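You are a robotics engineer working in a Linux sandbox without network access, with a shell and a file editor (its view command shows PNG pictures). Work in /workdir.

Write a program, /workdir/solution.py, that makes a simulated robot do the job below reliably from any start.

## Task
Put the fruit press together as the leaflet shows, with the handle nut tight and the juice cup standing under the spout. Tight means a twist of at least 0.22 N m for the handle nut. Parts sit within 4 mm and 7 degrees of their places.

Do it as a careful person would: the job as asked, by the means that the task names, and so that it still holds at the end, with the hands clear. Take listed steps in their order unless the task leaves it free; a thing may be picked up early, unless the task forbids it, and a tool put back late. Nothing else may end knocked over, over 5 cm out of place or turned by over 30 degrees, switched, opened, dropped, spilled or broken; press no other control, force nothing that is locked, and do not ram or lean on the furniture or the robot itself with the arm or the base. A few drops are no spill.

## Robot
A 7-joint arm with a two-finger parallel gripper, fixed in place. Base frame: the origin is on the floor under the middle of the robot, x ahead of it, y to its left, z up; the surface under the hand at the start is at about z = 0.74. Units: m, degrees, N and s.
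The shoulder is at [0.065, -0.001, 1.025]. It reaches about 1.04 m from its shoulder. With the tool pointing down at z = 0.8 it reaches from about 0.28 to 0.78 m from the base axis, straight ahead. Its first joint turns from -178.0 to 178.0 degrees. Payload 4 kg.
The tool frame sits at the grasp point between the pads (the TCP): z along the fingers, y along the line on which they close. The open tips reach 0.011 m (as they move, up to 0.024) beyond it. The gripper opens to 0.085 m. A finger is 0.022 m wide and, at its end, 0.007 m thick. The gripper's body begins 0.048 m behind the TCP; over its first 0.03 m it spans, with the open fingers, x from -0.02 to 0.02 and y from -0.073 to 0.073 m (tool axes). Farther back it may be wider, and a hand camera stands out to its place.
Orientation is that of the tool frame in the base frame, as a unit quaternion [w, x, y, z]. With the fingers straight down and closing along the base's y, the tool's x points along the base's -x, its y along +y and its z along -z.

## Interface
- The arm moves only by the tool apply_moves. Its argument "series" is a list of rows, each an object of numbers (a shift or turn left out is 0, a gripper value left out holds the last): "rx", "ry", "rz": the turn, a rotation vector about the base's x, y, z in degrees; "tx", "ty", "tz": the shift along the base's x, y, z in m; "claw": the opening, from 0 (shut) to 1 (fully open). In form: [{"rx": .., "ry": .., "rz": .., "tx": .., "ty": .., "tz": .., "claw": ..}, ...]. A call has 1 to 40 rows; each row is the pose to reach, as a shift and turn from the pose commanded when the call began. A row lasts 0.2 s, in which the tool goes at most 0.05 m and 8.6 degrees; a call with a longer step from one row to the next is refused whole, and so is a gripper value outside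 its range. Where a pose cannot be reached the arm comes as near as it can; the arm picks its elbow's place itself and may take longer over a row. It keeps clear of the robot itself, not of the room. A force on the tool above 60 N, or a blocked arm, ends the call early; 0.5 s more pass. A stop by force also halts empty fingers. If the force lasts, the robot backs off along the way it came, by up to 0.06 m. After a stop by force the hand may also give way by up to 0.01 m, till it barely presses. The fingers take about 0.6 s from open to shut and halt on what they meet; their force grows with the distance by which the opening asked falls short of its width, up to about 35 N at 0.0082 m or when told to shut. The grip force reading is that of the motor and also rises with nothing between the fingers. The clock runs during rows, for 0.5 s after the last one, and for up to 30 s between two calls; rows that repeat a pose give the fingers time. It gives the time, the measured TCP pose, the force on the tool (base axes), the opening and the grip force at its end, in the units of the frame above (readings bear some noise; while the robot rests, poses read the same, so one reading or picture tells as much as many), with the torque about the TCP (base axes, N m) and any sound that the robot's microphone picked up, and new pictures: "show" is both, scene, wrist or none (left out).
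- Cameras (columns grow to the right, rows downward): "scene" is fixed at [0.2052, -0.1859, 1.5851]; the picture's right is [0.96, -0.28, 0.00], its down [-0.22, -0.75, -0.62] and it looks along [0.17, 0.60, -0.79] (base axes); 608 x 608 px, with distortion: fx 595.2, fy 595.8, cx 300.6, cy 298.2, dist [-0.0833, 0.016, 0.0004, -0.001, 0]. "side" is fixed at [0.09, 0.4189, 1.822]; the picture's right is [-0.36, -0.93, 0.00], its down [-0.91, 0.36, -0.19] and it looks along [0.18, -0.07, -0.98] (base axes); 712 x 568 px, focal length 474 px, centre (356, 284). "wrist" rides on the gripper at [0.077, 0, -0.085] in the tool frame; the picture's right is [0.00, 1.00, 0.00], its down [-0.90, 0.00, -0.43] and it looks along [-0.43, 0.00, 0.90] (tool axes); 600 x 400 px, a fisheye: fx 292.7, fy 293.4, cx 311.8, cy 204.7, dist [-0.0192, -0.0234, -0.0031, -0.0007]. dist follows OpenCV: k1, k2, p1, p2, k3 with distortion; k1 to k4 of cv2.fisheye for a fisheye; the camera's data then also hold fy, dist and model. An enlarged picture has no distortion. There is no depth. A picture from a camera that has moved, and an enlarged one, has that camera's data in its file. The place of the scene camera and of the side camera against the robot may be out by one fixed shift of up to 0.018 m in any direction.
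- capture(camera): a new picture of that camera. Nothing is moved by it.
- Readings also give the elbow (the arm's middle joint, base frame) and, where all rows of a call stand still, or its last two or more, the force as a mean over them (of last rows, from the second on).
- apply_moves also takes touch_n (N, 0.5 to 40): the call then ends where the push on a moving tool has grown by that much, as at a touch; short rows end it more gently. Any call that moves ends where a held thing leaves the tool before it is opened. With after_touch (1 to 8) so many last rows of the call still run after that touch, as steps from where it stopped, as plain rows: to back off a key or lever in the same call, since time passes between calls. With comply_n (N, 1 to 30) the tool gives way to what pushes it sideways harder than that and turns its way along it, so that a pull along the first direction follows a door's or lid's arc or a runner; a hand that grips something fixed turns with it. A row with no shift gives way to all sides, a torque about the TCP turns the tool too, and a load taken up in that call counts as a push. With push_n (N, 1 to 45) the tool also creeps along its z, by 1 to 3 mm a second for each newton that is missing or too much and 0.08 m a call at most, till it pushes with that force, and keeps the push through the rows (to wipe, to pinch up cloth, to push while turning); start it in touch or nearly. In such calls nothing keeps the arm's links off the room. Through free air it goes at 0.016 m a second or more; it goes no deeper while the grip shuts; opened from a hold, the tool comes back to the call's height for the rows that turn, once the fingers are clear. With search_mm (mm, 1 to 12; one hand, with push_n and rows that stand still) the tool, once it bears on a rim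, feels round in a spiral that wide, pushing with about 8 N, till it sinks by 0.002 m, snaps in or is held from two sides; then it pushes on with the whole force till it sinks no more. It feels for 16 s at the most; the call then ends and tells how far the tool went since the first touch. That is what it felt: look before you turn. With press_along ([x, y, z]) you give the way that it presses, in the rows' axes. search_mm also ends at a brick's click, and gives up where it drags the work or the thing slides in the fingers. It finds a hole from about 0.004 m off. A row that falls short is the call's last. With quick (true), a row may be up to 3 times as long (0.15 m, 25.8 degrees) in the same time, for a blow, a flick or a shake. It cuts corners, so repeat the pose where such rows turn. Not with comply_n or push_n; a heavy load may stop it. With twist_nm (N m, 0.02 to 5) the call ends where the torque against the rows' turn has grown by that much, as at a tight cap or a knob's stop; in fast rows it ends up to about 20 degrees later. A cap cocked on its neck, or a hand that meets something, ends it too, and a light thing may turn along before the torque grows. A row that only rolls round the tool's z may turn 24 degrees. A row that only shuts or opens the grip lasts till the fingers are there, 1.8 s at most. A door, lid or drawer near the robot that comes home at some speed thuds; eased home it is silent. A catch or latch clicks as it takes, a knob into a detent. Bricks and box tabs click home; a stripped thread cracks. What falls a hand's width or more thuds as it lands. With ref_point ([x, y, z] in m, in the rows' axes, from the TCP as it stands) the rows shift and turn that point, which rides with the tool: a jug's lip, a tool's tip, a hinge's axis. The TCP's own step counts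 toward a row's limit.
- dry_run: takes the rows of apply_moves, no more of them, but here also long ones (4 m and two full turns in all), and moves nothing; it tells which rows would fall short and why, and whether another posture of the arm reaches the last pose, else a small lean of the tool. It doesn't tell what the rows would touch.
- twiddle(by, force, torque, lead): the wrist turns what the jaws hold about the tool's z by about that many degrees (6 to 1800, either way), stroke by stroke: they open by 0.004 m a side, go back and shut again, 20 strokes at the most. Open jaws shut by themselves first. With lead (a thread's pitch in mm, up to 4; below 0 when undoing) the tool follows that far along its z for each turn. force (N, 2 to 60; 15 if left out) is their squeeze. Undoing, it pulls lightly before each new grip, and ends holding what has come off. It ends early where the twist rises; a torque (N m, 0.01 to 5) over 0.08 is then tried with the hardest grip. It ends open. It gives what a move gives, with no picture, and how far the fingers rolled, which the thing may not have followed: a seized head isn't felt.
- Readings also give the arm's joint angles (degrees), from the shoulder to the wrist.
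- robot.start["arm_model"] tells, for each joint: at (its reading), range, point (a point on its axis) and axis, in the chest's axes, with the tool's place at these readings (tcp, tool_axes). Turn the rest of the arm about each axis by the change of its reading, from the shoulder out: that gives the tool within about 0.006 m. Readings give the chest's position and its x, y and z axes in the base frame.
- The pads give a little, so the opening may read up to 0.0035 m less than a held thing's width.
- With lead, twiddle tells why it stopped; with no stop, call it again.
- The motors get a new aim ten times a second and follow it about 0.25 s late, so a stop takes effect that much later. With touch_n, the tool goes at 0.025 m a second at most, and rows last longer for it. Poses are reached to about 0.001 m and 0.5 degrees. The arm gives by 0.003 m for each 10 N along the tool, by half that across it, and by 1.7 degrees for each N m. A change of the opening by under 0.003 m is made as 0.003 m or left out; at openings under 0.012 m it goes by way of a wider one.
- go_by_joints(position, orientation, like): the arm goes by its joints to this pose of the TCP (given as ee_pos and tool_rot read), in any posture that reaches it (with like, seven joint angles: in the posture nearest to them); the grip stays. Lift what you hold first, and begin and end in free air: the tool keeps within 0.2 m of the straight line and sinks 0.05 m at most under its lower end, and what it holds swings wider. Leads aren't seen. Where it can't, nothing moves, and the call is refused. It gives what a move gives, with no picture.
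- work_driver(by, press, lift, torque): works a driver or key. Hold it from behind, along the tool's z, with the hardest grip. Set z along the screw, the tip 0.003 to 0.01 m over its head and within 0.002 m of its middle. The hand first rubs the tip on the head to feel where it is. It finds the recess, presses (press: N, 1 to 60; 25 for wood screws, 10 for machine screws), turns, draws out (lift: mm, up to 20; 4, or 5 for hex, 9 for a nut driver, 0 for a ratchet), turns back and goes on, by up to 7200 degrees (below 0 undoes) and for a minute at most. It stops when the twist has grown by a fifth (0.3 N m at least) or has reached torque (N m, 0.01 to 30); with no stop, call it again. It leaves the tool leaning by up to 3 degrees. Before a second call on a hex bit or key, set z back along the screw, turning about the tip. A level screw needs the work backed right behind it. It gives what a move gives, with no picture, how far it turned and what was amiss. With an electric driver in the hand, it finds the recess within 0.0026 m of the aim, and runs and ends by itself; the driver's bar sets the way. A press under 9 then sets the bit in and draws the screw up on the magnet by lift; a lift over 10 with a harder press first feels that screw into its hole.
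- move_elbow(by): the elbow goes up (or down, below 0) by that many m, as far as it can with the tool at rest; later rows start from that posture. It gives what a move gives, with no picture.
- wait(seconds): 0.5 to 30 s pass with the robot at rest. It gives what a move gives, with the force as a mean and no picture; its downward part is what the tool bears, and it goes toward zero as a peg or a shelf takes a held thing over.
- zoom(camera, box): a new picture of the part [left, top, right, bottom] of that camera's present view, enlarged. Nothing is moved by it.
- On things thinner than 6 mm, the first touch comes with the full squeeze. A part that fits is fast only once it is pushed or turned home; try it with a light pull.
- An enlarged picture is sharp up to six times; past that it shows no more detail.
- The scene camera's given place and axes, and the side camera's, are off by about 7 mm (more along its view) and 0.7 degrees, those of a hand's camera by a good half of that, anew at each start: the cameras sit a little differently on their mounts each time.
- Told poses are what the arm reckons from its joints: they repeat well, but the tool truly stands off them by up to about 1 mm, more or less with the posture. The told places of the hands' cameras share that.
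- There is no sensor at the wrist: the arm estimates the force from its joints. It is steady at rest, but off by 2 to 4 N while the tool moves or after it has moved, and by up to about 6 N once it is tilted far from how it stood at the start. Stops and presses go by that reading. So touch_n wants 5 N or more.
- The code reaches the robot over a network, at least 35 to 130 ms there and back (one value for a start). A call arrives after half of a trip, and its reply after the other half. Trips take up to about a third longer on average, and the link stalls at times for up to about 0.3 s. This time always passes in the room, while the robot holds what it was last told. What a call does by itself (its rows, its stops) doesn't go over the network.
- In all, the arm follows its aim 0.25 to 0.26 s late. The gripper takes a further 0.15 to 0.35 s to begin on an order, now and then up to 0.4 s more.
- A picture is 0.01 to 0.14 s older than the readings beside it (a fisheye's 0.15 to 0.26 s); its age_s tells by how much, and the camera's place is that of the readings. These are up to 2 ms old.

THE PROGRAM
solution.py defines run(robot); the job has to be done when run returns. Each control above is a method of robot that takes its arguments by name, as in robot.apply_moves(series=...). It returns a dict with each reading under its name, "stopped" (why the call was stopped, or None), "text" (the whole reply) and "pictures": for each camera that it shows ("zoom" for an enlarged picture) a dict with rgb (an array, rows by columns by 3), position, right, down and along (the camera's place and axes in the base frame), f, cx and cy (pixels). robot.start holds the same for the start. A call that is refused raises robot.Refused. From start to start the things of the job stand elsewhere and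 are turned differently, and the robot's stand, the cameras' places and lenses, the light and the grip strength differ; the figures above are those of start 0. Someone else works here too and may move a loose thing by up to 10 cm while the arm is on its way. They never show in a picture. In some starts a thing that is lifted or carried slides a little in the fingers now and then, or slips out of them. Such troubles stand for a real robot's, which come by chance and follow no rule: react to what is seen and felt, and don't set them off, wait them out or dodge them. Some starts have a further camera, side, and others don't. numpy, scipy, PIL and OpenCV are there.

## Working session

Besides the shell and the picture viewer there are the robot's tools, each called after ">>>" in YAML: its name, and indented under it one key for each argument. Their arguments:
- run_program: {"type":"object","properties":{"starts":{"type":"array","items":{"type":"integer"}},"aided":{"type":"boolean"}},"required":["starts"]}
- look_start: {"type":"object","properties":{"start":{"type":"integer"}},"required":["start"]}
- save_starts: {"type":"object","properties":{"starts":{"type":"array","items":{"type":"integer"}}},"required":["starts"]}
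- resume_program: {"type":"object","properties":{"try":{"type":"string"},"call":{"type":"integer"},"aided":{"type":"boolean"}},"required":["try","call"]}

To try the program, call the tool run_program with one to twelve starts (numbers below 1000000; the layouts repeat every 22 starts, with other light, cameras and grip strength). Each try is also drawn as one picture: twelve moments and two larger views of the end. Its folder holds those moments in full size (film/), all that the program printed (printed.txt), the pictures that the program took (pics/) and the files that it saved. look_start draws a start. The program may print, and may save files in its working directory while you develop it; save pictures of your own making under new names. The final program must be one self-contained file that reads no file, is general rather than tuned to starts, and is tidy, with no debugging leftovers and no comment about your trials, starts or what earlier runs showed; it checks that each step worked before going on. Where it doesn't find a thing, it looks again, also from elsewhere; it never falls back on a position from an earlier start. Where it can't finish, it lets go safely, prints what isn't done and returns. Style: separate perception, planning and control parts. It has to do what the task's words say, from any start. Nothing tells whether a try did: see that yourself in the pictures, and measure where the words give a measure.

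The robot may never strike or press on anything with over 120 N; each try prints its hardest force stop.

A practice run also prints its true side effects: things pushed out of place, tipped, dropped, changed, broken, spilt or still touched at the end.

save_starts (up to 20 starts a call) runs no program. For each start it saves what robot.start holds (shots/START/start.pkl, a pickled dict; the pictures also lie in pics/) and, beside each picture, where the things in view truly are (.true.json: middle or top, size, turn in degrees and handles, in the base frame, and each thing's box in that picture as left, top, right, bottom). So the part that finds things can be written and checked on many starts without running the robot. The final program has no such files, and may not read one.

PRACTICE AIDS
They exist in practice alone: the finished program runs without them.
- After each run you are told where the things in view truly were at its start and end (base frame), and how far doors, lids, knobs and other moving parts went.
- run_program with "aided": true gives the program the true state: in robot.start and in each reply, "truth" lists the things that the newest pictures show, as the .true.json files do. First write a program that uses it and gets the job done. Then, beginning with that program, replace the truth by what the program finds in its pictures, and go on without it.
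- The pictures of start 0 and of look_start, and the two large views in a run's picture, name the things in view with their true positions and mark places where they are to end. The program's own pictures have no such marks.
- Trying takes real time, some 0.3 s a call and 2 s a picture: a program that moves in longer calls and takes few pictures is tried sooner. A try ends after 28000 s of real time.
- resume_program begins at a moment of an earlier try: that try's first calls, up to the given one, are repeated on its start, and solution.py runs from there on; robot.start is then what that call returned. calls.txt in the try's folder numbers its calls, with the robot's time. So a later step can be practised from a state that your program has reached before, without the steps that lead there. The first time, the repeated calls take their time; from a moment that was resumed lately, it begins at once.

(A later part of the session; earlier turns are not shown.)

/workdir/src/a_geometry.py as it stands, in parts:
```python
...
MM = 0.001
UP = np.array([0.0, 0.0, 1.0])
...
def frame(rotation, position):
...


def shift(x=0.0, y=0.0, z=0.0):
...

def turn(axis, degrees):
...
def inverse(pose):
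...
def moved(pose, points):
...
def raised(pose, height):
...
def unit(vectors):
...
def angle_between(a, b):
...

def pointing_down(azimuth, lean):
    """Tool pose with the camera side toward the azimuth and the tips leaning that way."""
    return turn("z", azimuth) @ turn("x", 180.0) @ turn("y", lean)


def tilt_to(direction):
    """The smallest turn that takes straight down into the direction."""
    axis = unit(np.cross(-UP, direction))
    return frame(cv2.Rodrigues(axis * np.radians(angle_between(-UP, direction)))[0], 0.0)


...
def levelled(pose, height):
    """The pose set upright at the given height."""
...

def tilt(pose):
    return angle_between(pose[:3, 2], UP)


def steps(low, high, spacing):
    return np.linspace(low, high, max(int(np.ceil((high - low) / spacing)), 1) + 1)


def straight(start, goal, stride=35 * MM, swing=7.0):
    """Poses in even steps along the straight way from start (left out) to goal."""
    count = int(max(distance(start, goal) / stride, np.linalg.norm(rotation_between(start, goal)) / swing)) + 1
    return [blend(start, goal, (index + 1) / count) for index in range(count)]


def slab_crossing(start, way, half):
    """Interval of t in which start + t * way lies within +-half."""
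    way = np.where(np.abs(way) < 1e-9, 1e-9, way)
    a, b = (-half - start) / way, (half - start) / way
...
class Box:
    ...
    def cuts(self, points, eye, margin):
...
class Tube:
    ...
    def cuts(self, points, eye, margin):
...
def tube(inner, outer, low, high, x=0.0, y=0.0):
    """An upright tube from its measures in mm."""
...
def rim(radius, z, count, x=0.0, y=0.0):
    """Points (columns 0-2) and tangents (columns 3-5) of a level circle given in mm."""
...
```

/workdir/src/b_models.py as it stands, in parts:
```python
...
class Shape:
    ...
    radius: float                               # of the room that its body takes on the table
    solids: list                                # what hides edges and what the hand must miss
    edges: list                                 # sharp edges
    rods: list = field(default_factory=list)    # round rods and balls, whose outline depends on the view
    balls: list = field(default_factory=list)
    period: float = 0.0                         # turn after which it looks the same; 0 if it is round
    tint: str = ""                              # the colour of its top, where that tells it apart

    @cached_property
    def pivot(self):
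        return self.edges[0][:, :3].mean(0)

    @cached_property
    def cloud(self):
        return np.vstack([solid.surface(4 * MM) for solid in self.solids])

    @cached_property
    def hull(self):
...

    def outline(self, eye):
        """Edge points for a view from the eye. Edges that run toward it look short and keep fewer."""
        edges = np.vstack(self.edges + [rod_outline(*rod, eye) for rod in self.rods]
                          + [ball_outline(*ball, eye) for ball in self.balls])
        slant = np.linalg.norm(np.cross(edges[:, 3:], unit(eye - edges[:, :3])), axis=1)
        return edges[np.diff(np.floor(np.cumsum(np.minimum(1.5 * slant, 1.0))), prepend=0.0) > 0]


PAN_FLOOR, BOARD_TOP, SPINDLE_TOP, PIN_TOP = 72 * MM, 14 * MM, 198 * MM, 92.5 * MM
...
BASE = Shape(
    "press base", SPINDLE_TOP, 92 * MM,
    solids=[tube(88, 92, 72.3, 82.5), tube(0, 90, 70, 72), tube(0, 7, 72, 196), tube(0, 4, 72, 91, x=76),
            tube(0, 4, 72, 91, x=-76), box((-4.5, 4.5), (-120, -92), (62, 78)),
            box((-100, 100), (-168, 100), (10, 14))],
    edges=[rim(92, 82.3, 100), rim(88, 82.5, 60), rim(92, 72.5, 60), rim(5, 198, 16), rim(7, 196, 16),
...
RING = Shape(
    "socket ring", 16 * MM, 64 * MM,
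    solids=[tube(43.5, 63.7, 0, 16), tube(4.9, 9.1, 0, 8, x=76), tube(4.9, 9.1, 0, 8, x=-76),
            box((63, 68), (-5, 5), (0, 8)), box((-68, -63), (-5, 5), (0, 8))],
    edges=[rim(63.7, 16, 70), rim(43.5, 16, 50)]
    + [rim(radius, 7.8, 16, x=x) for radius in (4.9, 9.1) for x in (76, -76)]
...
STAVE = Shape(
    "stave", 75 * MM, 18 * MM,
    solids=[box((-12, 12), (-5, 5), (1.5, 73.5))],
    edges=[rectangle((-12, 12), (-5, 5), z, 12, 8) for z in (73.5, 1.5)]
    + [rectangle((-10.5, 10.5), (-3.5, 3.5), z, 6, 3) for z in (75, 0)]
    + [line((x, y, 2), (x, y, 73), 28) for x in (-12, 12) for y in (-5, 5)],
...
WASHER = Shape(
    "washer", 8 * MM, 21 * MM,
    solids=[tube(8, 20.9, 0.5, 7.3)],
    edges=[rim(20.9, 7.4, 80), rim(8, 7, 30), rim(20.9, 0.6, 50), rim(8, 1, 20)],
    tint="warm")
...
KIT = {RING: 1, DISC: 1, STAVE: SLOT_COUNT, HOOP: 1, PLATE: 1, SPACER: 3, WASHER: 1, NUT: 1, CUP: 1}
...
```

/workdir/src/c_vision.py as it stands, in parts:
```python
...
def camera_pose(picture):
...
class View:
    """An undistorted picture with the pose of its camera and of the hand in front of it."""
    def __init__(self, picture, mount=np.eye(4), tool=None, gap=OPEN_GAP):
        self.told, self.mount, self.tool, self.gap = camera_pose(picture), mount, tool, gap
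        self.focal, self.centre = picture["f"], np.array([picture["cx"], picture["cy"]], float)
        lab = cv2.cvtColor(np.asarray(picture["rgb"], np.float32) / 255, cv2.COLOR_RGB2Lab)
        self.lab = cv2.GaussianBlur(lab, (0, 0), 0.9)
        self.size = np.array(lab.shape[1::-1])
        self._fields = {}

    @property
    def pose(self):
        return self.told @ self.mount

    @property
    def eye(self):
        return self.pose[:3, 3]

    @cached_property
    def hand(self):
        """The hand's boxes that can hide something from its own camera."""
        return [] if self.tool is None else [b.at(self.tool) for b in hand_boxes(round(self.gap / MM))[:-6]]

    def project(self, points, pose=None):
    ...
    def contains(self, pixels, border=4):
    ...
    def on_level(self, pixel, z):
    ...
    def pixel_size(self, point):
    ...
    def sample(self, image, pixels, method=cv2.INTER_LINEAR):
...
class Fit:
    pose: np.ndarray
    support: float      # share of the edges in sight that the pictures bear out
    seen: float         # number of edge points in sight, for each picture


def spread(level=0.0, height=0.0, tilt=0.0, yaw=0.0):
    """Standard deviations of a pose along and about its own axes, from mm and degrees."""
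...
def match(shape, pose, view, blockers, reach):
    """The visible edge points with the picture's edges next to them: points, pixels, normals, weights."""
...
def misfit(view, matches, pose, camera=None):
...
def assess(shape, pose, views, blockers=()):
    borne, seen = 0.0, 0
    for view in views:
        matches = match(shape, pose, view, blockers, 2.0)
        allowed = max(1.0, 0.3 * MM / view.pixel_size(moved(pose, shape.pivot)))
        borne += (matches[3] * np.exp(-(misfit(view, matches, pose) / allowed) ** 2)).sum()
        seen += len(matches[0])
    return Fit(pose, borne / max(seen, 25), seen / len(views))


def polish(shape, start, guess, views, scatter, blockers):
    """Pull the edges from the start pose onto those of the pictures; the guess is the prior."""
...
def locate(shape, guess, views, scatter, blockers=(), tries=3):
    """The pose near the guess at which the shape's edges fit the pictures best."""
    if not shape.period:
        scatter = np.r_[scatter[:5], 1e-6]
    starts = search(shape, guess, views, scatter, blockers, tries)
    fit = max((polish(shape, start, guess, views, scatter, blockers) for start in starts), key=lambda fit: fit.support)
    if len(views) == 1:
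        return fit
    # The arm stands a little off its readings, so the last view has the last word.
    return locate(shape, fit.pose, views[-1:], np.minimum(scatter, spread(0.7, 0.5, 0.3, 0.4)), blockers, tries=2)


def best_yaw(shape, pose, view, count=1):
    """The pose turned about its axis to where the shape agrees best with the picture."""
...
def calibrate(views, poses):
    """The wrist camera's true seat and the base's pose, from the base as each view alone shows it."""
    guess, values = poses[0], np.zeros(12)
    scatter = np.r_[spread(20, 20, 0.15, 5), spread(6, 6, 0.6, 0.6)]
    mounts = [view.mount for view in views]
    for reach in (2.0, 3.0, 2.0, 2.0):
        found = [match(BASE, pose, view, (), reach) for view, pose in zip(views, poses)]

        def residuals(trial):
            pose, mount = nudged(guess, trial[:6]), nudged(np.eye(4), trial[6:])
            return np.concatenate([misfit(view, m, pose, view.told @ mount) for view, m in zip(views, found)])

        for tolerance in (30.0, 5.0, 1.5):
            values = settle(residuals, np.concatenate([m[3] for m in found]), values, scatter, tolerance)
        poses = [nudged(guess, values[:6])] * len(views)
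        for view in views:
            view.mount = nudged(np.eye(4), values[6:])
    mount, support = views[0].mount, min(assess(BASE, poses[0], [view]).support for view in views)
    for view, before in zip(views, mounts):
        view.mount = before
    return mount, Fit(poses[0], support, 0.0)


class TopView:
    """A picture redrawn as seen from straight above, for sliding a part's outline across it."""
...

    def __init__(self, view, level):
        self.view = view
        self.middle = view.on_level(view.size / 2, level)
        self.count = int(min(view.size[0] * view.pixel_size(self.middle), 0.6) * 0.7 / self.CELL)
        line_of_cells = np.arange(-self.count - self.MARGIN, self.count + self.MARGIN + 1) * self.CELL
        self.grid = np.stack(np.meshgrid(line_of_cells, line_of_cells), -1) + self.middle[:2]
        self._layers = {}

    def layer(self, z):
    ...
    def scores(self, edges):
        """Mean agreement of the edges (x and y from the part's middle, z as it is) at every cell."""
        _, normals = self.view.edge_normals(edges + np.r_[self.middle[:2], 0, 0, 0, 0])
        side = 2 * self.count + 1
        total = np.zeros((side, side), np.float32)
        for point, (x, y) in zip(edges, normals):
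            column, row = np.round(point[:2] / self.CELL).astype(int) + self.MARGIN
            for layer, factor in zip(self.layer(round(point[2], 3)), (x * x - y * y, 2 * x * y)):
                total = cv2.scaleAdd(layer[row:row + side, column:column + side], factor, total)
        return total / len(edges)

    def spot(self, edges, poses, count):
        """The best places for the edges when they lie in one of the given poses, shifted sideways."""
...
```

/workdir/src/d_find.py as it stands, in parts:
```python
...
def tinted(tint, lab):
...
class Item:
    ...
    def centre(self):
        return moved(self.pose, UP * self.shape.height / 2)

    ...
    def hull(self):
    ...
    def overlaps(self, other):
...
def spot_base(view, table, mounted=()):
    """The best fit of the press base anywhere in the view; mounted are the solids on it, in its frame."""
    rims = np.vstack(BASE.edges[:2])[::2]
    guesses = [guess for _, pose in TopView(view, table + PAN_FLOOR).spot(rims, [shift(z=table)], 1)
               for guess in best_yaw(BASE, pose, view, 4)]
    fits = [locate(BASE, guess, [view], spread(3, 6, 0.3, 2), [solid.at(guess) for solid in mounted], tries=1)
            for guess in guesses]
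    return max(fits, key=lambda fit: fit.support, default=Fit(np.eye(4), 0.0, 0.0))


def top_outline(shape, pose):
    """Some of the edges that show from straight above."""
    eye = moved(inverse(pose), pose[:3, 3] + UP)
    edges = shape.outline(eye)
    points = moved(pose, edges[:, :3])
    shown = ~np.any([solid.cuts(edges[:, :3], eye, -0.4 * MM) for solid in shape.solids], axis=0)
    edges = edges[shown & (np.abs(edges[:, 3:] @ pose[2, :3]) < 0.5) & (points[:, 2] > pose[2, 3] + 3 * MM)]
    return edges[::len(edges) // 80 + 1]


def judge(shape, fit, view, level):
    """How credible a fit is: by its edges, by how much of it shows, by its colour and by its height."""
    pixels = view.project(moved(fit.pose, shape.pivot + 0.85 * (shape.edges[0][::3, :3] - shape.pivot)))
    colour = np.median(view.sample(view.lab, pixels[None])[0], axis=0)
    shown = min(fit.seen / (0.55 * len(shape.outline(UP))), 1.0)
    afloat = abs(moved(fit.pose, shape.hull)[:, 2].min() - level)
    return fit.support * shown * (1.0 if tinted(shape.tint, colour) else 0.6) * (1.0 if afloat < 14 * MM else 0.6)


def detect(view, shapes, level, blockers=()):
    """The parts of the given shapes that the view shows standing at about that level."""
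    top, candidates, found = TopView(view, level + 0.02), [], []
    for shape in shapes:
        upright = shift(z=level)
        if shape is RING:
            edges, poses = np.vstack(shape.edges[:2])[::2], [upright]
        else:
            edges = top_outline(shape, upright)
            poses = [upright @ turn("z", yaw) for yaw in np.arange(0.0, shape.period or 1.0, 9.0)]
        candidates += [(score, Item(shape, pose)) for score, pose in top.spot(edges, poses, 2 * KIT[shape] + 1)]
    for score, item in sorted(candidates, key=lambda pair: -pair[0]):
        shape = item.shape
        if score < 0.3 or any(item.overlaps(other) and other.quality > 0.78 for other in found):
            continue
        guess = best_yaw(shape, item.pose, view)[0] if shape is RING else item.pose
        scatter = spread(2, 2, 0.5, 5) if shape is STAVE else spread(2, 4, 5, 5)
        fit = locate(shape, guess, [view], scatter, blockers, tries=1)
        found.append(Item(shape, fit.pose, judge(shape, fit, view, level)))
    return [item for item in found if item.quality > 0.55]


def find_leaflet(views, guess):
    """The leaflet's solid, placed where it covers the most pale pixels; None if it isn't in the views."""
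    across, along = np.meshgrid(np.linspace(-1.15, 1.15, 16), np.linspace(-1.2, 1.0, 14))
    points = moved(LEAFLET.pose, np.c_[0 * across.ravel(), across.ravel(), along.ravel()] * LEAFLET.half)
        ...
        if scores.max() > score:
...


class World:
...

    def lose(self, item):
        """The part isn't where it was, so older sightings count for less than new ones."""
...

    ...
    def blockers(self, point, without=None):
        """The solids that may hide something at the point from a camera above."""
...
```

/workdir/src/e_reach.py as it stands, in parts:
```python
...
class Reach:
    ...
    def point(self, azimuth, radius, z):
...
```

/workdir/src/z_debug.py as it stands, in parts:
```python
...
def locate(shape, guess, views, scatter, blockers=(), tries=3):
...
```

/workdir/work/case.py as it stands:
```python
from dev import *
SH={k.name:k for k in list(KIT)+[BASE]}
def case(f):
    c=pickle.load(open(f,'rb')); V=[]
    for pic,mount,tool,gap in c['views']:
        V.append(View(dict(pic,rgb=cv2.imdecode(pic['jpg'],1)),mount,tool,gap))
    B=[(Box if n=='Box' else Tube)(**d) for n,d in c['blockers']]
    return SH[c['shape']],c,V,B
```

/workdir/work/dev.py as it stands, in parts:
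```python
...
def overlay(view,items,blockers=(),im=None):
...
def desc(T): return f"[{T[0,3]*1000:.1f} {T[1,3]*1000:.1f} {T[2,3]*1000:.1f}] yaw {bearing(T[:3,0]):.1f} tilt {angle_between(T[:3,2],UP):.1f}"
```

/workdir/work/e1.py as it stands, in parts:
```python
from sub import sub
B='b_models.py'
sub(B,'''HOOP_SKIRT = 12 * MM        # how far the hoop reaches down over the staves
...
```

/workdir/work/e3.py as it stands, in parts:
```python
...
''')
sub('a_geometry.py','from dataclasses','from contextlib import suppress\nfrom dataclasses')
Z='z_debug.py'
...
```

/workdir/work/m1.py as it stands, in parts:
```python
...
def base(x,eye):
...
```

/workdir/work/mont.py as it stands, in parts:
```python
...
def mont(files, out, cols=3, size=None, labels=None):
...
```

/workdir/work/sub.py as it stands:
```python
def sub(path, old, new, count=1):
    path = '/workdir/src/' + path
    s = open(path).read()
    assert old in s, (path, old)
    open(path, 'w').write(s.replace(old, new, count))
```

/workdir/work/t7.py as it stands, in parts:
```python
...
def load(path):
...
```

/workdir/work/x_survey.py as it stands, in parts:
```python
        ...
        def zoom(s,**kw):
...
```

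View /tmp/m.png

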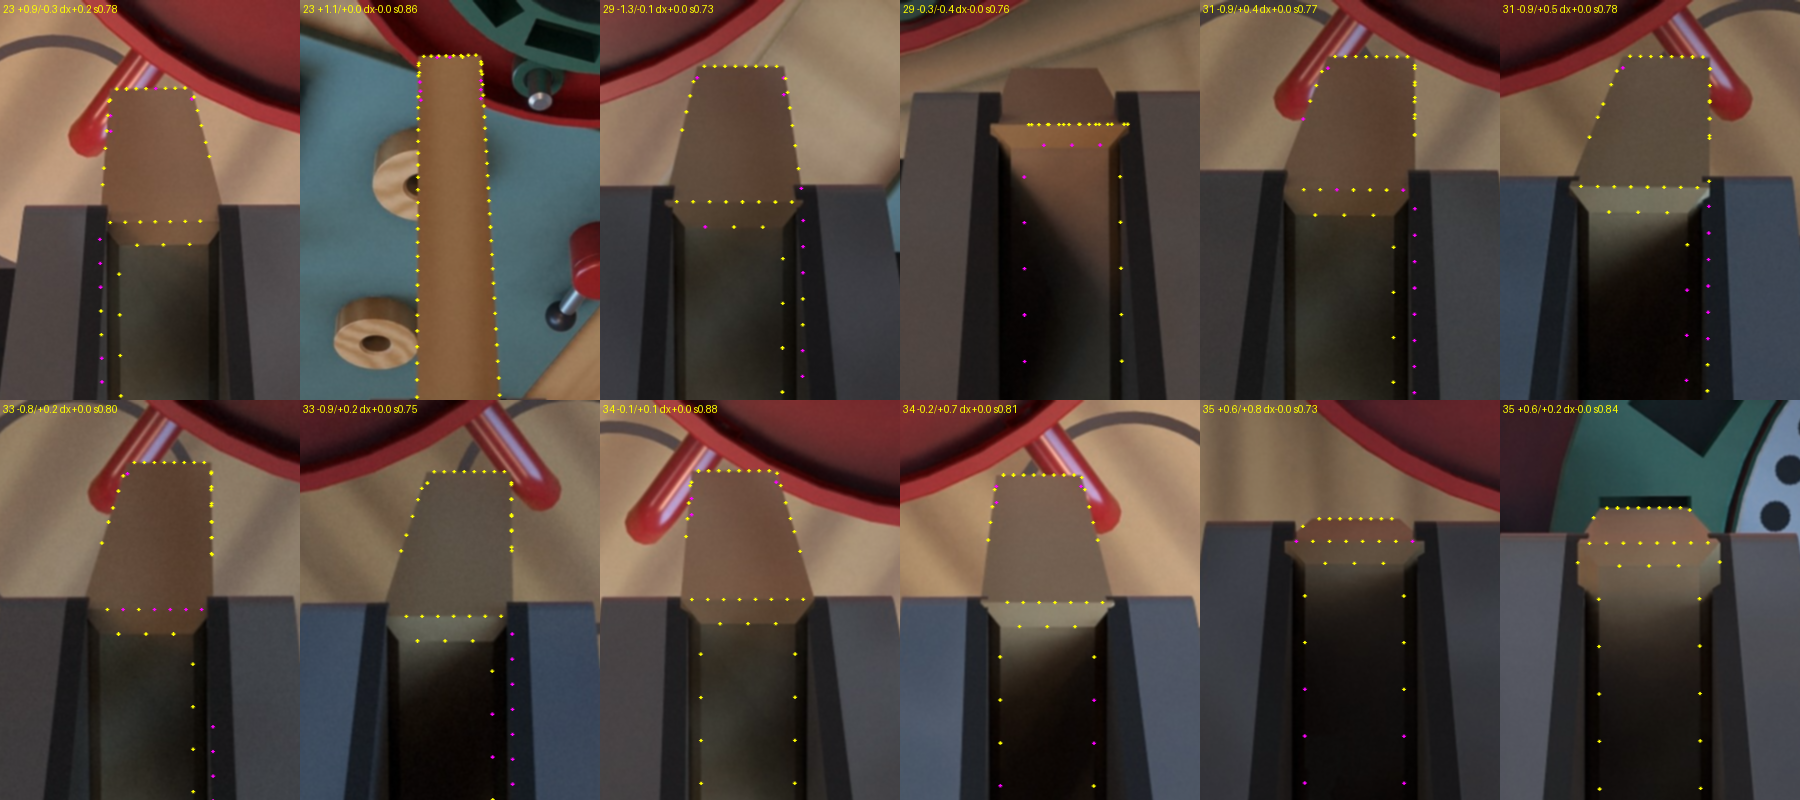

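```bash
cd /workdir/work; cat > t12.py <<'E'
from t7 import *
import json,glob
from PIL import Image
ims=[];labs=[]
for s in (24,25):
    d=f'../runs/019_start{s}'; W,R,P=load(d+'/state0.pkl'); S0=pickle.load(open(d+'/state0.pkl','rb'))
    print(s,[(i.centre.round(3).tolist(),round(i.quality,2)) for i in W.loose if i.shape is STAVE])
    bad=[i for i in W.loose if i.shape is STAVE and i.centre[0]<0][0]
    for f in sorted(glob.glob(d+'/pics/*zoom.json'))[5:12]:
        j=json.load(open(f)); j['rgb']=np.array(Image.open(f[:-4]+'png').convert('RGB')); v=View(j,S0['mount'])
        u=v.project(moved(bad.pose,STAVE.pivot))
        if v.contains(u,5):
            im=overlay(v,[(STAVE,bad.pose)]); ims.append(im); labs.append(f[-20:]); 
            x,y=u.astype(int); ims.append(cv2.resize(np.pad(im,((70,70),(70,70),(0,0)))[y:y+140,x:x+140],(600,600))); labs.append('')
mont(ims,'/tmp/m.png',4,400,labs)
E
python3 t12.py
```

```text
24 [([0.629, 0.135, 0.786], np.float64(0.84)), ([0.59, 0.175, 0.787], np.float64(0.84)), ([0.668, 0.096, 0.785], np.float64(0.83)), ([0.621, 0.05, 0.784], np.float64(0.79)), ([0.583, 0.089, 0.785], np.float64(0.79)), ([0.505, 0.169, 0.785], np.float64(0.77)), ([0.544, 0.128, 0.784], np.float64(0.76)), ([0.513, 0.253, 0.785], np.float64(0.75)), ([0.552, 0.213, 0.786], np.float64(0.69)), ([-0.041, 0.924, 0.783], np.float64(0.65))]
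25 [([0.473, 0.214, 0.786], np.float64(0.75)), ([0.637, 0.142, 0.785], np.float64(0.74)), ([0.552, 0.133, 0.783], np.float64(0.74)), ([0.591, 0.096, 0.785], np.float64(0.72)), ([0.512, 0.173, 0.785], np.float64(0.71)), ([0.598, 0.18, 0.785], np.float64(0.67)), ([0.559, 0.218, 0.786], np.float64(0.64)), ([0.434, 0.251, 0.784], np.float64(0.64)), ([0.48, 0.298, 0.784], np.float64(0.63)), ([-0.06, 0.929, 0.782], np.float64(0.62))]
```

View /tmp/m.png

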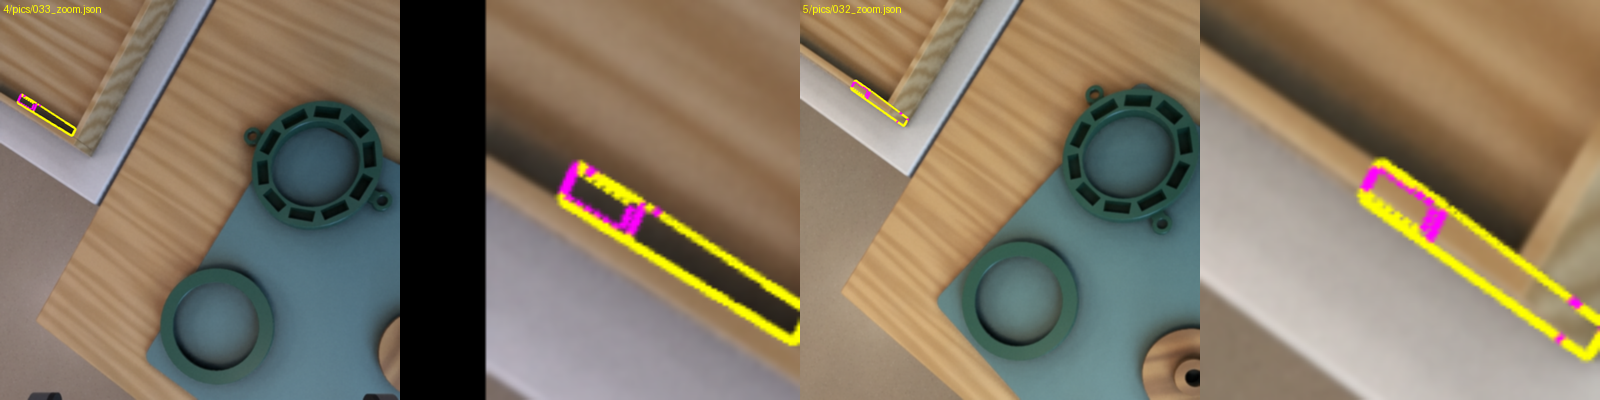

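```bash
cd /workdir/work; cat > t13.py <<'E'
from case import *
import glob
from scipy.optimize import minimize
C=[]
for s in (23,28,31,33,34,35,39):
    fs=sorted(glob.glob(f'../runs/019_start{s}/cases/*_refit_washer.pkl'))
    for f in fs:
        sh,c,V,B=case(f)
        if len(V)==2:
            z=.74 if c['fit'][2,3]<.745 else .748
            if tilt(c['fit'])<9: C.append((s,levelled(c['fit'],z),V)); print(s,desc(c['fit']))
# radial profile of edge strength on the top plane, per assumed height
import matplotlib; matplotlib.use('Agg'); import matplotlib.pyplot as plt
fig,ax=plt.subplots(2,len(C[:6]),figsize=(18,7))
for k,(s,pose,V) in enumerate(C[:6]):
    v=V[1]
    pose=locate(WASHER,pose,[v],spread(1.5,0.001,0.001)).pose
    r=np.arange(6,23,.05); a=np.radians(np.arange(0,360,2.))
    P=np.stack([r[None]*np.cos(a)[:,None],r[None]*np.sin(a)[:,None],np.full((len(a),len(r)),8.)],-1)*MM
    im=v.sample(v.lab,v.project(moved(pose,P)),cv2.INTER_CUBIC)
    ax[0,k].imshow(np.clip(cv2.cvtColor(im,cv2.COLOR_Lab2RGB),0,1)**.6,extent=(6,23,360,0),aspect='auto'); ax[0,k].set_title(f'{s} eye {np.round(moved(inverse(pose),v.eye)*1000)}')
    ax[1,k].imshow(np.linalg.norm(np.diff(im,axis=1),axis=2)**.5,extent=(6,23,360,0),aspect='auto')
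plt.tight_layout(); plt.savefig('/tmp/m.png',dpi=90)
E
python3 t13.py
```

```text
23 [260.0 769.1 749.7] yaw 0.2 tilt 3.4
28 [314.5 681.0 749.5] yaw 0.0 tilt 0.6
31 [327.1 691.1 742.2] yaw 0.2 tilt 0.7
33 [274.6 642.7 749.6] yaw 0.0 tilt 0.3
34 [328.8 733.2 741.3] yaw 0.1 tilt 0.8
34 [372.5 784.0 741.7] yaw 0.0 tilt 1.4
35 [292.0 744.1 749.3] yaw -0.4 tilt 4.4
35 [309.8 744.2 749.2] yaw -0.5 tilt 7.7
35 [322.5 737.5 748.7] yaw -0.4 tilt 1.5
39 [413.7 686.4 748.8] yaw 0.1 tilt 1.7Traceback (most recent call last):
  File "/workdir/work/t13.py", line 13, in <module>
    import matplotlib; matplotlib.use('Agg'); import matplotlib.pyplot as plt
    ^^^^^^^^^^^^^^^^^
ModuleNotFoundError: No module named 'matplotlib'
```

View /tmp/m.png

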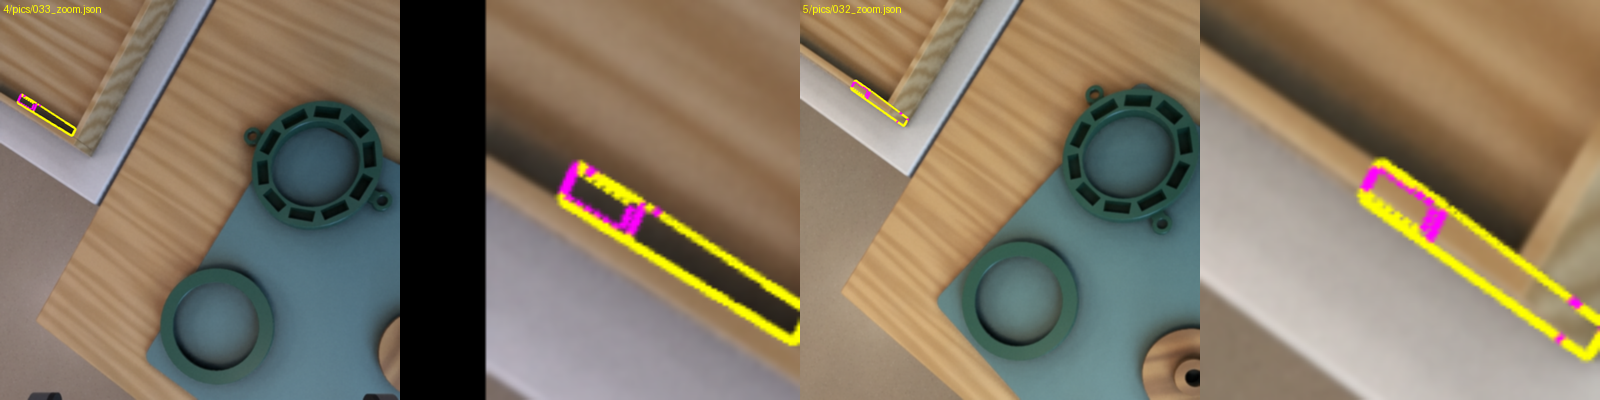

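```bash
cd /workdir/work; python3 - <<'E'
s=open('t13.py').read()
s=s[:s.index('import matplotlib')]+'''
ims=[];labs=[]
for k,(s,pose,V) in enumerate(C[:6]):
    v=V[1]
    pose=locate(WASHER,pose,[v],spread(1.5,0.001,0.001)).pose
    r=np.arange(6,23,.03); a=np.radians(np.arange(0,360,1.5))
    P=np.stack([r[None]*np.cos(a)[:,None],r[None]*np.sin(a)[:,None],np.full((len(a),len(r)),8.)],-1)*MM
    im=v.sample(v.lab,v.project(moved(pose,P)),cv2.INTER_CUBIC)
    im=(np.clip(cv2.cvtColor(im,cv2.COLOR_Lab2RGB),0,1)**.6*255).astype('u1')
    for q in range(7,23): x=int((q-6)/.03); im[-12:,x]=255; cv2.putText(im,str(q),(x-6,225),0,.33,(255,255,255))
    ims.append(im); labs.append(f'{s} eye {np.round(moved(inverse(pose),v.eye)*1000)}')
mont(ims,'/tmp/m.png',2,None,labs)
'''
open('t13.py','w').write(s.replace("; print(s,desc(c['fit']))",""))
E
python3 t13.py
```

```text
(no output)
```

View /tmp/m.png

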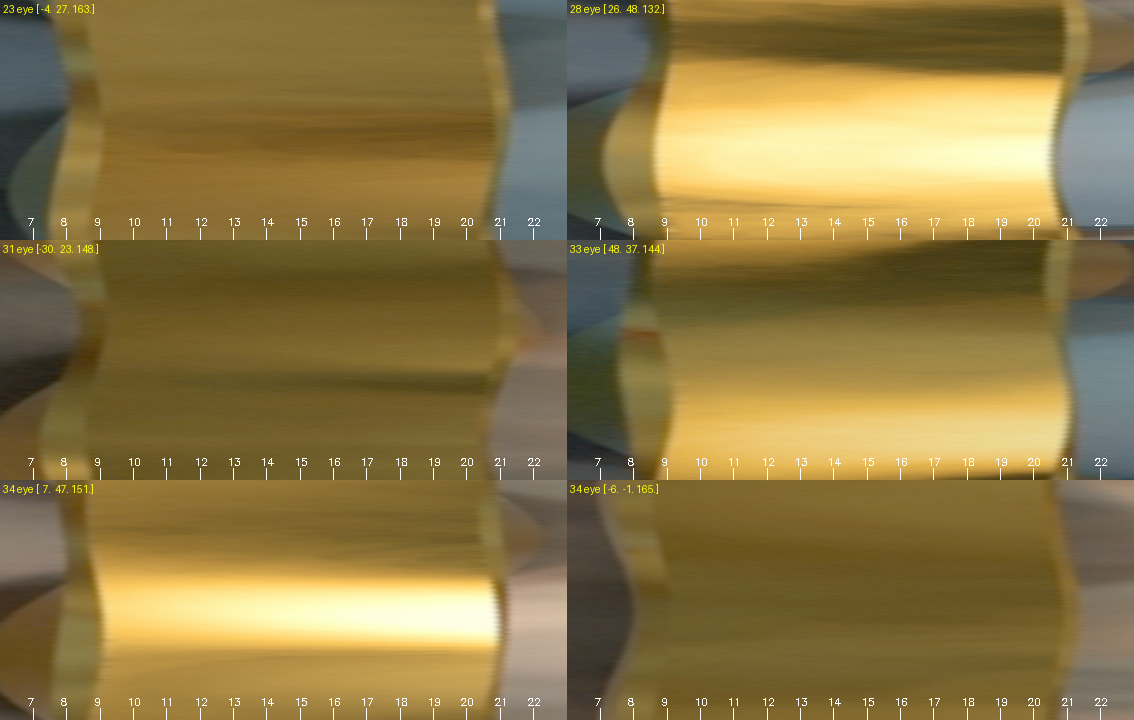

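```bash
cd /workdir/work; python3 - <<'E'
from sub import sub
# ---------------- geometry
sub('a_geometry.py','''def tilt(pose):
    return angle_between(pose[:3, 2], UP)
''','''def tilt(pose):
    return angle_between(pose[:3, 2], UP)


def lean(tool):
    return angle_between(tool[:3, 2], -UP)


def nearest_axis(direction):
    return np.sign(direction) * (np.arange(3) == np.abs(direction).argmax())


def swung(pose, start, goal, pivot):
    """The pose turned about the pivot by the smallest turn that takes direction start into goal."""
    rotation = cv2.Rodrigues(unit(np.cross(start, goal)) * np.radians(angle_between(start, goal)))[0]
    return frame(rotation, pivot - rotation @ pivot) @ pose
''')
sub('a_geometry.py','''    axis = unit(np.cross(-UP, direction))
    return frame(cv2.Rodrigues(axis * np.radians(angle_between(-UP, direction)))[0], 0.0)
''','''    return swung(np.eye(4), -UP, direction, np.zeros(3))
''')
sub('a_geometry.py','''def pointing_down(azimuth, lean):
    """Tool pose with the camera side toward the azimuth and the tips leaning that way."""
    return turn("z", azimuth) @ turn("x", 180.0) @ turn("y", lean)''','''def pointing_down(azimuth, slant):
    """Tool pose with the camera side toward the azimuth and the tips slanting that way."""
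    return turn("z", azimuth) @ turn("x", 180.0) @ turn("y", slant)''')
# ---------------- models
sub('b_models.py','''    solids=[tube(8, 20.9, 0.5, 7.3)],
    edges=[rim(20.9, 7.4, 80), rim(8, 7, 30), rim(20.9, 0.6, 50), rim(8, 1, 20)],''','''    solids=[tube(8, 21.1, 0.5, 7.3)],
    edges=[rim(21.1, 7.4, 80), rim(7.9, 7, 30), rim(8.9, 8, 20), rim(21.1, 0.6, 50), rim(7.9, 1, 20)],''')
sub('b_models.py','''    @cached_property
    def cloud(self):''','''    @property
    def middle(self):
        return UP * self.height / 2

    @cached_property
    def cloud(self):''')
sub('b_models.py','''    def outline(self, eye):''','''    def resting(self, rotation, level):
        """The pose so turned, with its middle over the origin and its lowest point at the level."""
        pose = rotation @ shift(*-self.middle)
        return raised(pose, level - moved(pose, self.hull)[:, 2].min())

    def outline(self, eye):''')
# ---------------- vision
sub('c_vision.py','''    support: float      # share of the edges in sight that the pictures bear out
    seen: float         # number of edge points in sight, for each picture
''','''    support: float          # share of the edges in sight that the pictures bear out
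    weakest: float = 0.0    # that share among the edges that run in the worst direction
    seen: float = 0.0       # number of edge points in sight, for each picture
''')
sub('c_vision.py','''    borne, seen = 0.0, 0
    for view in views:
        matches = match(shape, pose, view, blockers, 2.0)
        allowed = max(1.0, 0.3 * MM / view.pixel_size(moved(pose, shape.pivot)))
        borne += (matches[3] * np.exp(-(misfit(view, matches, pose) / allowed) ** 2)).sum()
        seen += len(matches[0])
    return Fit(pose, borne / max(seen, 25), seen / len(views))
''','''    borne, normals = np.zeros(0), np.zeros((0, 2))
    for view in views:
        matches = match(shape, pose, view, blockers, 2.0)
        allowed = max(1.0, 0.3 * MM / view.pixel_size(moved(pose, shape.pivot)))
        borne = np.r_[borne, matches[3] * np.exp(-(misfit(view, matches, pose) / allowed) ** 2)]
        normals = np.r_[normals, matches[2]]
    shares = np.linalg.eigvals(np.linalg.solve(normals.T @ normals + np.eye(2), normals.T * borne @ normals))
    return Fit(pose, float(borne.sum() / max(len(borne), 25)), float(shares.real.min()), len(borne) / len(views))
''')
sub('c_vision.py','''    fit = max((polish(shape, start, guess, views, scatter, blockers) for start in starts), key=lambda fit: fit.support)
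''','''    fits = [polish(shape, start, guess, views, scatter, blockers) for start in starts]
    fit = max(fits, key=lambda fit: fit.support * fit.seen ** 0.3)
''')
sub('c_vision.py','return mount, Fit(poses[0], support, 0.0)','return mount, Fit(poses[0], support)')
sub('d_find.py','default=Fit(np.eye(4), 0.0, 0.0))','default=Fit(np.eye(4), 0.0))')
E
cat > t14.py <<'E'
from case import *
import glob
for s in (23,28,31,33,34,35,39):
    for f in sorted(glob.glob(f'../runs/019_start{s}/cases/*_refit_washer.pkl')):
        sh,c,V,B=case(f)
        if len(V)==2 and tilt(c['fit'])<9:
            g=levelled(c['guess'],c['guess'][2,3])
            a=locate(WASHER,g,V,spread(1.5,1.5,.1,2)); b=locate(WASHER,g,V,spread(1.5,1.5,3,2))
            print(s,desc(a.pose),round(a.support,2),'| free',desc(b.pose),round(b.support,2))
E
python3 t14.py
```

```text
23 [259.8 768.5 748.0] yaw 0.1 tilt 0.1 0.85 | free [259.6 769.0 748.8] yaw 0.1 tilt 3.8 0.8
28 [314.2 680.6 748.5] yaw 0.0 tilt 0.2 0.87 | free [314.2 680.6 748.6] yaw 0.0 tilt 0.4 0.88
31 [327.5 690.8 740.7] yaw 0.4 tilt 0.1 0.81 | free [327.4 690.8 740.8] yaw 0.4 tilt 1.1 0.8
33 [274.1 642.2 748.2] yaw 0.0 tilt 0.2 0.87 | free [274.1 642.3 748.3] yaw 0.0 tilt 0.5 0.87
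34 [328.8 732.6 739.8] yaw -0.0 tilt 0.2 0.86 | free [328.8 732.7 740.0] yaw -0.0 tilt 0.7 0.87
34 [372.4 783.9 740.2] yaw 0.0 tilt 0.1 0.76 | free [372.3 784.0 740.4] yaw 0.0 tilt 1.9 0.75
35 [291.7 743.6 747.4] yaw -0.1 tilt 0.2 0.85 | free [291.8 743.8 747.9] yaw -0.1 tilt 1.5 0.86
35 [309.3 744.1 748.0] yaw -0.7 tilt 0.0 0.84 | free [309.3 744.4 748.1] yaw -0.7 tilt 2.6 0.84
35 [322.3 737.2 748.1] yaw -0.4 tilt 0.0 0.85 | free [322.3 737.5 748.0] yaw -0.4 tilt 1.7 0.82
39 [413.8 686.3 748.8] yaw 0.1 tilt 0.0 0.85 | free [413.8 686.3 748.8] yaw 0.1 tilt 0.8 0.85
```

```bash
cd /workdir/work; python3 - <<'E'
from sub import sub
# ---------------- TopView
sub('c_vision.py','''    def __init__(self, view, level):
        self.view = view
        self.middle = view.on_level(view.size / 2, level)
        self.count = int(min(view.size[0] * view.pixel_size(self.middle), 0.6) * 0.7 / self.CELL)
        line_of_cells = np.arange(-self.count - self.MARGIN, self.count + self.MARGIN + 1) * self.CELL
        self.grid = np.stack(np.meshgrid(line_of_cells, line_of_cells), -1) + self.middle[:2]
        self._layers = {}
''','''    def __init__(self, view, middle, radius):
        self.view, self.middle, self.count = view, middle, int(radius / self.CELL)
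        line_of_cells = np.arange(-self.count - self.MARGIN, self.count + self.MARGIN + 1) * self.CELL
        self.grid = np.stack(np.meshgrid(line_of_cells, line_of_cells), -1) + self.middle[:2]
        self._layers = {}

    @classmethod
    def whole(cls, view, level):
        middle = view.on_level(view.size / 2, level)
        return cls(view, middle, 0.7 * min(view.size[0] * view.pixel_size(middle), 0.6))
''')
sub('c_vision.py','''            for layer, factor in zip(self.layer(round(point[2], 3)), (x * x - y * y, 2 * x * y)):''','''            for layer, factor in zip(self.layer(2 * round(point[2] / 2, 3)), (x * x - y * y, 2 * x * y)):''')
s=open('/workdir/src/d_find.py').read()
a=s.index('def top_outline'); b=s.index('def find_leaflet')
s=s[:a]+'''def top_outline(shape, pose):
    """Some of the edges that show from straight above. The ring's slots are left out, so any turn of it will do."""
    if shape is RING:
        return np.vstack(shape.edges[:2])[::2]
    eye = moved(inverse(pose), pose[:3, 3] + UP)
    edges = shape.outline(eye)
    shown = ~np.any([solid.cuts(edges[:, :3], eye, -0.4 * MM) for solid in shape.solids], axis=0)
    edges = edges[shown & (moved(pose, edges[:, :3])[:, 2] > moved(pose, shape.hull)[:, 2].min() + 3 * MM)]
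    return edges[::len(edges) // 80 + 1]


def standing(shape):
    """The turns in which a part is looked for when it stands upright."""
    return [turn("z", yaw) for yaw in np.arange(0.0, 1.0 if shape is RING else shape.period or 1.0, 9.0)]


def toppled(shape):
    """Sets of turns in which a part may lie or lean after a fall; those of one set differ in yaw alone."""
    if shape is STAVE:
        slopes = [(turn("y", 90.0 - rise) @ turn("z", roll), np.arange(0.0, 360.0 if rise else 180.0, 7.5))
                  for rise in (0.0, 20.0, 42.0, 65.0) for roll in (0.0, 90.0)]
    else:
        slopes = [(turn("y", slope), np.arange(0.0, 360.0, 30.0)) for slope in (18.0, 40.0)]
    return [[turn("z", yaw) @ slope for yaw in yaws] for slope, yaws in slopes]


def sightings(top, shape, turns, level, count):
    """Where the top view suggests the part, resting at the level in one of the turns: (score, item) pairs."""
    poses = [shape.resting(rotation, level) for rotation in turns]
    return [(score, Item(shape, pose)) for score, pose in top.spot(top_outline(shape, poses[0]), poses, count)]


def judge(shape, fit, view):
    """How credible a fit is: by its edges, by how much of it shows and by its colour."""
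    pixels = view.project(moved(fit.pose, shape.pivot + 0.85 * (shape.edges[0][::3, :3] - shape.pivot)))
    colour = np.median(view.sample(view.lab, pixels[None])[0], axis=0)
    shown = min(fit.seen / (0.4 * len(shape.outline(moved(inverse(fit.pose), view.eye)))), 1.0)
    return (fit.support + fit.weakest) / 2 * shown * (1.0 if tinted(shape.tint, colour) else 0.6)


def examine(item, view, scatter, blockers):
    """The sighting fitted to the view, with its quality."""
    shape = item.shape
    guess = best_yaw(shape, item.pose, view)[0] if shape is RING else item.pose
    fit = locate(shape, guess, [view], scatter, blockers, tries=1)
    return Item(shape, fit.pose, judge(shape, fit, view))


def detect(view, shapes, level, blockers=()):
    """The parts of the given shapes that the view shows standing at about that level."""
    top, found = TopView.whole(view, level + 0.02), []
    candidates = [pair for shape in shapes for pair in sightings(top, shape, standing(shape), level, 2 * KIT[shape] + 1)]
    for score, item in sorted(candidates, key=lambda pair: -pair[0]):
        if score > 0.3 and not any(item.overlaps(other) and other.quality > 0.75 for other in found):
            found.append(examine(item, view, spread(2, 2, 0.5, 5) if item.shape is STAVE else spread(2, 4, 5, 5), blockers))
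    return [item for item in found if item.quality > 0.5 and abs(item.hull[:, 2].min() - level) < 14 * MM]


def detect_fallen(view, shape, world):
    """Where the view may show a part that has fallen, in any pose and also on the press; the likeliest first."""
    table, press = TopView.whole(view, world.table + 0.02), TopView(view, world.base.centre, BASE.radius)
    floors = [(table, 4 * MM), (table, 20 * MM)]
    if view.contains(view.project(world.base.centre)):
        floors += [(press, level) for level in (76 * MM, 92 * MM, 150 * MM)]
    candidates = [pair for (top, level), turns in product(floors, [standing(shape), *toppled(shape)])
                  for pair in sightings(top, shape, turns, world.table + level, 2 + KIT[shape])]
    candidates = [item for _, item in sorted(candidates, key=lambda pair: -pair[0]) if world.has_room_for(item, 4 * MM)]
    found = [examine(item, view, spread(3, 3, 6, 6), world.blockers(item.centre)) for item in candidates[:14]]
    return sorted((item for item in found if item.quality > 0.5 and world.has_room_for(item, 4 * MM)),
                  key=lambda item: -item.quality)


def relocate(item, views, blockers, slack):
    """A known part's fit, within some mm of slack: it rests flat unless a tilted pose fits clearly better."""
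    shape, side = item.shape, nearest_axis(item.pose[2, :3])
    flat = swung(item.pose, item.pose[:3, :3] @ side, UP, item.centre)
    scatter = np.r_[np.full(3, slack * MM), np.radians(1.4 * slack * np.abs(side) + 0.05)]
    fit = locate(shape, flat, views, scatter, blockers)
    if fit.support < 0.78:
        tilted = locate(shape, item.pose, views, spread(slack, slack, 1.7 * slack, 1.4 * slack), blockers)
        return tilted if tilted.support > fit.support + 0.06 else fit
    return fit


def locate_held(shape, grip, view):
    """The fit of a part that the tool was last known to hold at the grip pose, in the part's frame."""
    near, far = spread(1.2, 1.2, 2.5, 2), spread(4, 5, 9, 5)
    if shape is STAVE:      # with its faces flat on the pads it can only slide and swivel between them
        across = nearest_axis(grip[:3, 1])
        grip = shift(*across * (across @ (shape.middle - grip[:3, 3]))) @ swung(grip, grip[:3, 1], across, grip[:3, 3])
        fixed = np.r_[across != 0, across == 0]
        near, far = (np.where(fixed, spread(0.3, 0.3, 0.8, 0.8), scatter) for scatter in (near, far))
    guess = view.tool @ inverse(grip)
    fit = locate(shape, guess, [view], near)
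    if fit.support < 0.7:
        slid = locate(shape, guess, [view], far)
        return slid if slid.support > fit.support + 0.05 else fit
    return fit


'''+s[b:]
s=s.replace('TopView(view, table + PAN_FLOOR).spot(rims, [shift(z=table)], 1)','TopView.whole(view, table + PAN_FLOOR).spot(rims, [shift(z=table)], 1)')
s=s.replace('''        return moved(self.pose, UP * self.shape.height / 2)''','''        return moved(self.pose, self.shape.middle)''')
s=s.replace('''    def lose(self, item):''','''    def has_room_for(self, item, slack):
        """Whether a part can be where it seems to be: above the table, and not inside anything known."""
        points = moved(item.pose, item.shape.cloud[::5])
        inside = np.any([points[:, 2] < self.table - slack]
                        + [solid.cuts(points, points, -slack / 2) for solid in self.blockers(item.centre)], axis=0)
        twin = any(other.shape is item.shape and np.linalg.norm(other.centre - item.centre) < 14 * MM
                   for other in self.mounted + self.loose)
        return inside.mean() < 0.12 and not twin

    def lose(self, item):''')
open('/workdir/src/d_find.py','w').write(s)
E
cat > t15.py <<'E'
# survey check on batch 019 pictures
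from t7 import *
import json,glob
from PIL import Image
def views(d,mount,a,b):
    for f in sorted(glob.glob(d+'/pics/*zoom.json'))[a:b]:
        j=json.load(open(f)); j['rgb']=np.array(Image.open(f[:-4]+'png').convert('RGB'))
        tool=camera_pose(j)@inverse(S0['seat'])
        yield f,View(j,mount,tool)
for s in sys.argv[1:]:
    d=f'../runs/019_start{s}'; W,R,P=load(d+'/state0.pkl'); S0=pickle.load(open(d+'/state0.pkl','rb'))
    n=len([f for f in glob.glob(d+'/pics/*zoom.json') if int(f.split('/')[-1][:3])<=S0['call']])
    known=W.loose; blockers=W.base.solids; allf=[]; t=time.time()
    for f,v in views(d,S0['mount'],n-7,n): allf+=detect(v,KIT,W.table+.006,blockers)
    best=[]
    for i in sorted(allf,key=lambda i:-i.quality):
        if not any(i.overlaps(o) for o in best): best.append(i)
    ok=lambda i:any(o.shape is i.shape and np.linalg.norm(o.centre-i.centre)<.012 for o in known)
    print(s,f'{time.time()-t:.0f}s',' '.join(f"{'' if ok(i) else '!'}{i.shape.name.split()[-1][:4]}{i.quality*100:.0f}" for i in best),len(best),flush=True)
E
(python3 t15.py 23 24 25 27 28 29 & python3 t15.py 31 33 34 35 36 39; wait)
```

```text
31 36s disc87 plat85 bloc84 stav82 bloc81 stav80 stav80 bloc79 stav79 stav78 cup78 stav77 stav77 stav76 stav75 stav73 wash70 nut70 !cup62 !stav50 20
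23 36s cup91 plat90 disc88 bloc85 bloc84 wash83 ring82 bloc80 stav79 stav78 stav77 stav77 stav74 stav73 stav72 stav72 nut71 stav71 stav70 !cup50 20
24 28s cup88 plat87 disc84 stav83 bloc83 bloc82 stav81 bloc81 wash79 stav78 stav77 stav77 stav76 stav75 nut75 stav73 stav70 !stav68 18
33 29s cup85 disc80 bloc78 plat77 bloc76 bloc74 wash74 stav70 stav70 stav69 stav68 stav68 stav67 stav66 stav65 stav63 stav62 nut62 !cup51 19
25 33s cup88 disc82 bloc81 bloc80 plat80 bloc75 wash74 stav73 stav72 stav70 stav70 stav70 stav68 stav66 stav65 nut64 !stav64 stav54 18
34 36s cup88 plat85 disc84 bloc82 stav80 bloc79 nut78 stav77 stav76 stav74 wash74 stav73 stav73 stav71 stav69 bloc68 stav66 !stav66 stav63 !disc50 20
27 34s cup88 plat83 disc81 bloc80 bloc80 stav78 stav78 nut77 bloc75 wash75 stav72 stav72 stav69 stav68 stav67 stav66 stav64 stav63 18
35 33s plat89 cup88 disc87 stav86 bloc86 stav85 stav85 wash83 ring83 stav83 stav82 bloc82 bloc81 stav80 stav79 stav78 nut75 stav75 stav73 19
28 37s cup90 plat87 bloc85 bloc85 disc84 stav81 stav80 bloc78 wash78 stav78 stav77 stav77 stav75 stav74 stav74 nut73 stav71 stav65 18
36 35s plat86 disc84 bloc83 bloc82 cup81 bloc80 stav75 nut73 wash73 stav71 stav71 stav70 stav69 stav68 stav68 stav65 stav61 stav60 18
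29 36s cup86 plat85 disc84 bloc83 stav83 ring81 stav78 bloc78 wash78 stav77 stav76 bloc75 stav74 stav74 stav73 stav72 nut72 stav65 stav60 19
39 36s cup87 plat85 stav83 bloc83 bloc81 stav80 stav80 wash80 nut79 bloc78 stav78 stav76 stav76 disc72 stav70 stav69 stav61 stav60 18
```

```bash
cd /workdir/work; python3 - <<'E'
s=open('t15.py').read()
s=s.replace("""n=len([f for f in glob.glob(d+'/pics/*zoom.json') if int(f.split('/')[-1][:3])<=S0['call']])""","""n=[l.split()[0] for l in open(d+'/calls.txt') if l.strip().endswith('zoom') and l.split()[0].isdigit() and int(l.split()[0])<=S0['call']]; n=len(n)""")
open('t15.py','w').write(s)
E
(python3 t15.py 23 24 25 27 28 29 & python3 t15.py 31 33 34 35 36 39; wait)
```

```text
31 35s disc88 plat87 ring86 stav82 hoop82 bloc80 stav80 stav80 wash80 bloc79 stav79 bloc79 stav78 cup78 stav77 stav77 stav76 stav75 stav73 nut70 !cup57 !stav50 22
23 36s cup91 ring88 hoop88 plat86 disc86 wash85 bloc84 bloc80 bloc80 stav78 stav77 stav77 nut74 stav73 stav72 stav72 stav71 stav70 stav63 stav52 20
24 31s disc90 ring88 cup88 plat86 hoop86 stav83 bloc81 stav81 wash81 bloc81 bloc81 stav78 stav77 stav77 stav76 stav75 nut75 stav70 !stav68 stav66 stav53 21
33 34s disc85 cup85 wash82 ring81 plat78 hoop77 bloc77 bloc75 bloc74 stav70 stav70 stav69 stav67 stav66 stav66 stav65 stav63 stav62 stav62 nut62 !cup55 21
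25 34s cup88 ring85 plat85 disc82 hoop82 bloc77 bloc77 bloc75 wash75 stav73 stav70 stav70 stav70 stav68 stav66 stav65 nut64 !stav56 stav54 stav54 20
34 37s plat89 cup88 ring87 hoop83 disc83 wash81 bloc79 bloc79 nut78 stav77 stav75 stav74 stav73 stav73 stav71 stav69 bloc68 stav66 stav63 stav55 20
27 35s cup88 wash85 hoop85 ring83 plat82 disc82 stav78 stav78 nut77 bloc76 bloc75 bloc75 stav72 stav69 stav68 stav67 stav66 stav66 stav64 stav63 20
35 38s plat89 ring88 cup88 hoop87 disc87 stav86 stav85 stav85 bloc84 stav83 stav82 bloc82 bloc81 stav79 stav78 nut78 wash76 stav75 stav72 stav69 !cup58 !disc57 22
28 34s cup90 disc87 ring87 plat86 hoop86 wash84 bloc82 stav80 bloc78 bloc78 stav78 stav77 stav77 stav75 stav74 stav74 nut73 stav71 stav68 stav65 20
36 27s disc88 ring83 cup81 wash80 bloc80 plat80 bloc79 hoop76 bloc76 stav75 nut73 stav71 stav71 stav70 stav69 stav68 stav68 stav61 stav61 stav60 20
39 29s cup87 ring85 wash85 stav83 hoop82 bloc81 disc81 stav80 stav80 plat79 bloc79 bloc78 nut78 stav76 stav76 stav70 stav69 stav66 stav61 stav60 20
29 31s hoop89 disc88 cup86 plat84 stav83 ring82 bloc79 stav78 bloc78 stav77 stav76 bloc75 stav73 wash72 stav72 nut72 stav71 stav70 stav65 stav60 !cup58 !cup52 22
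```

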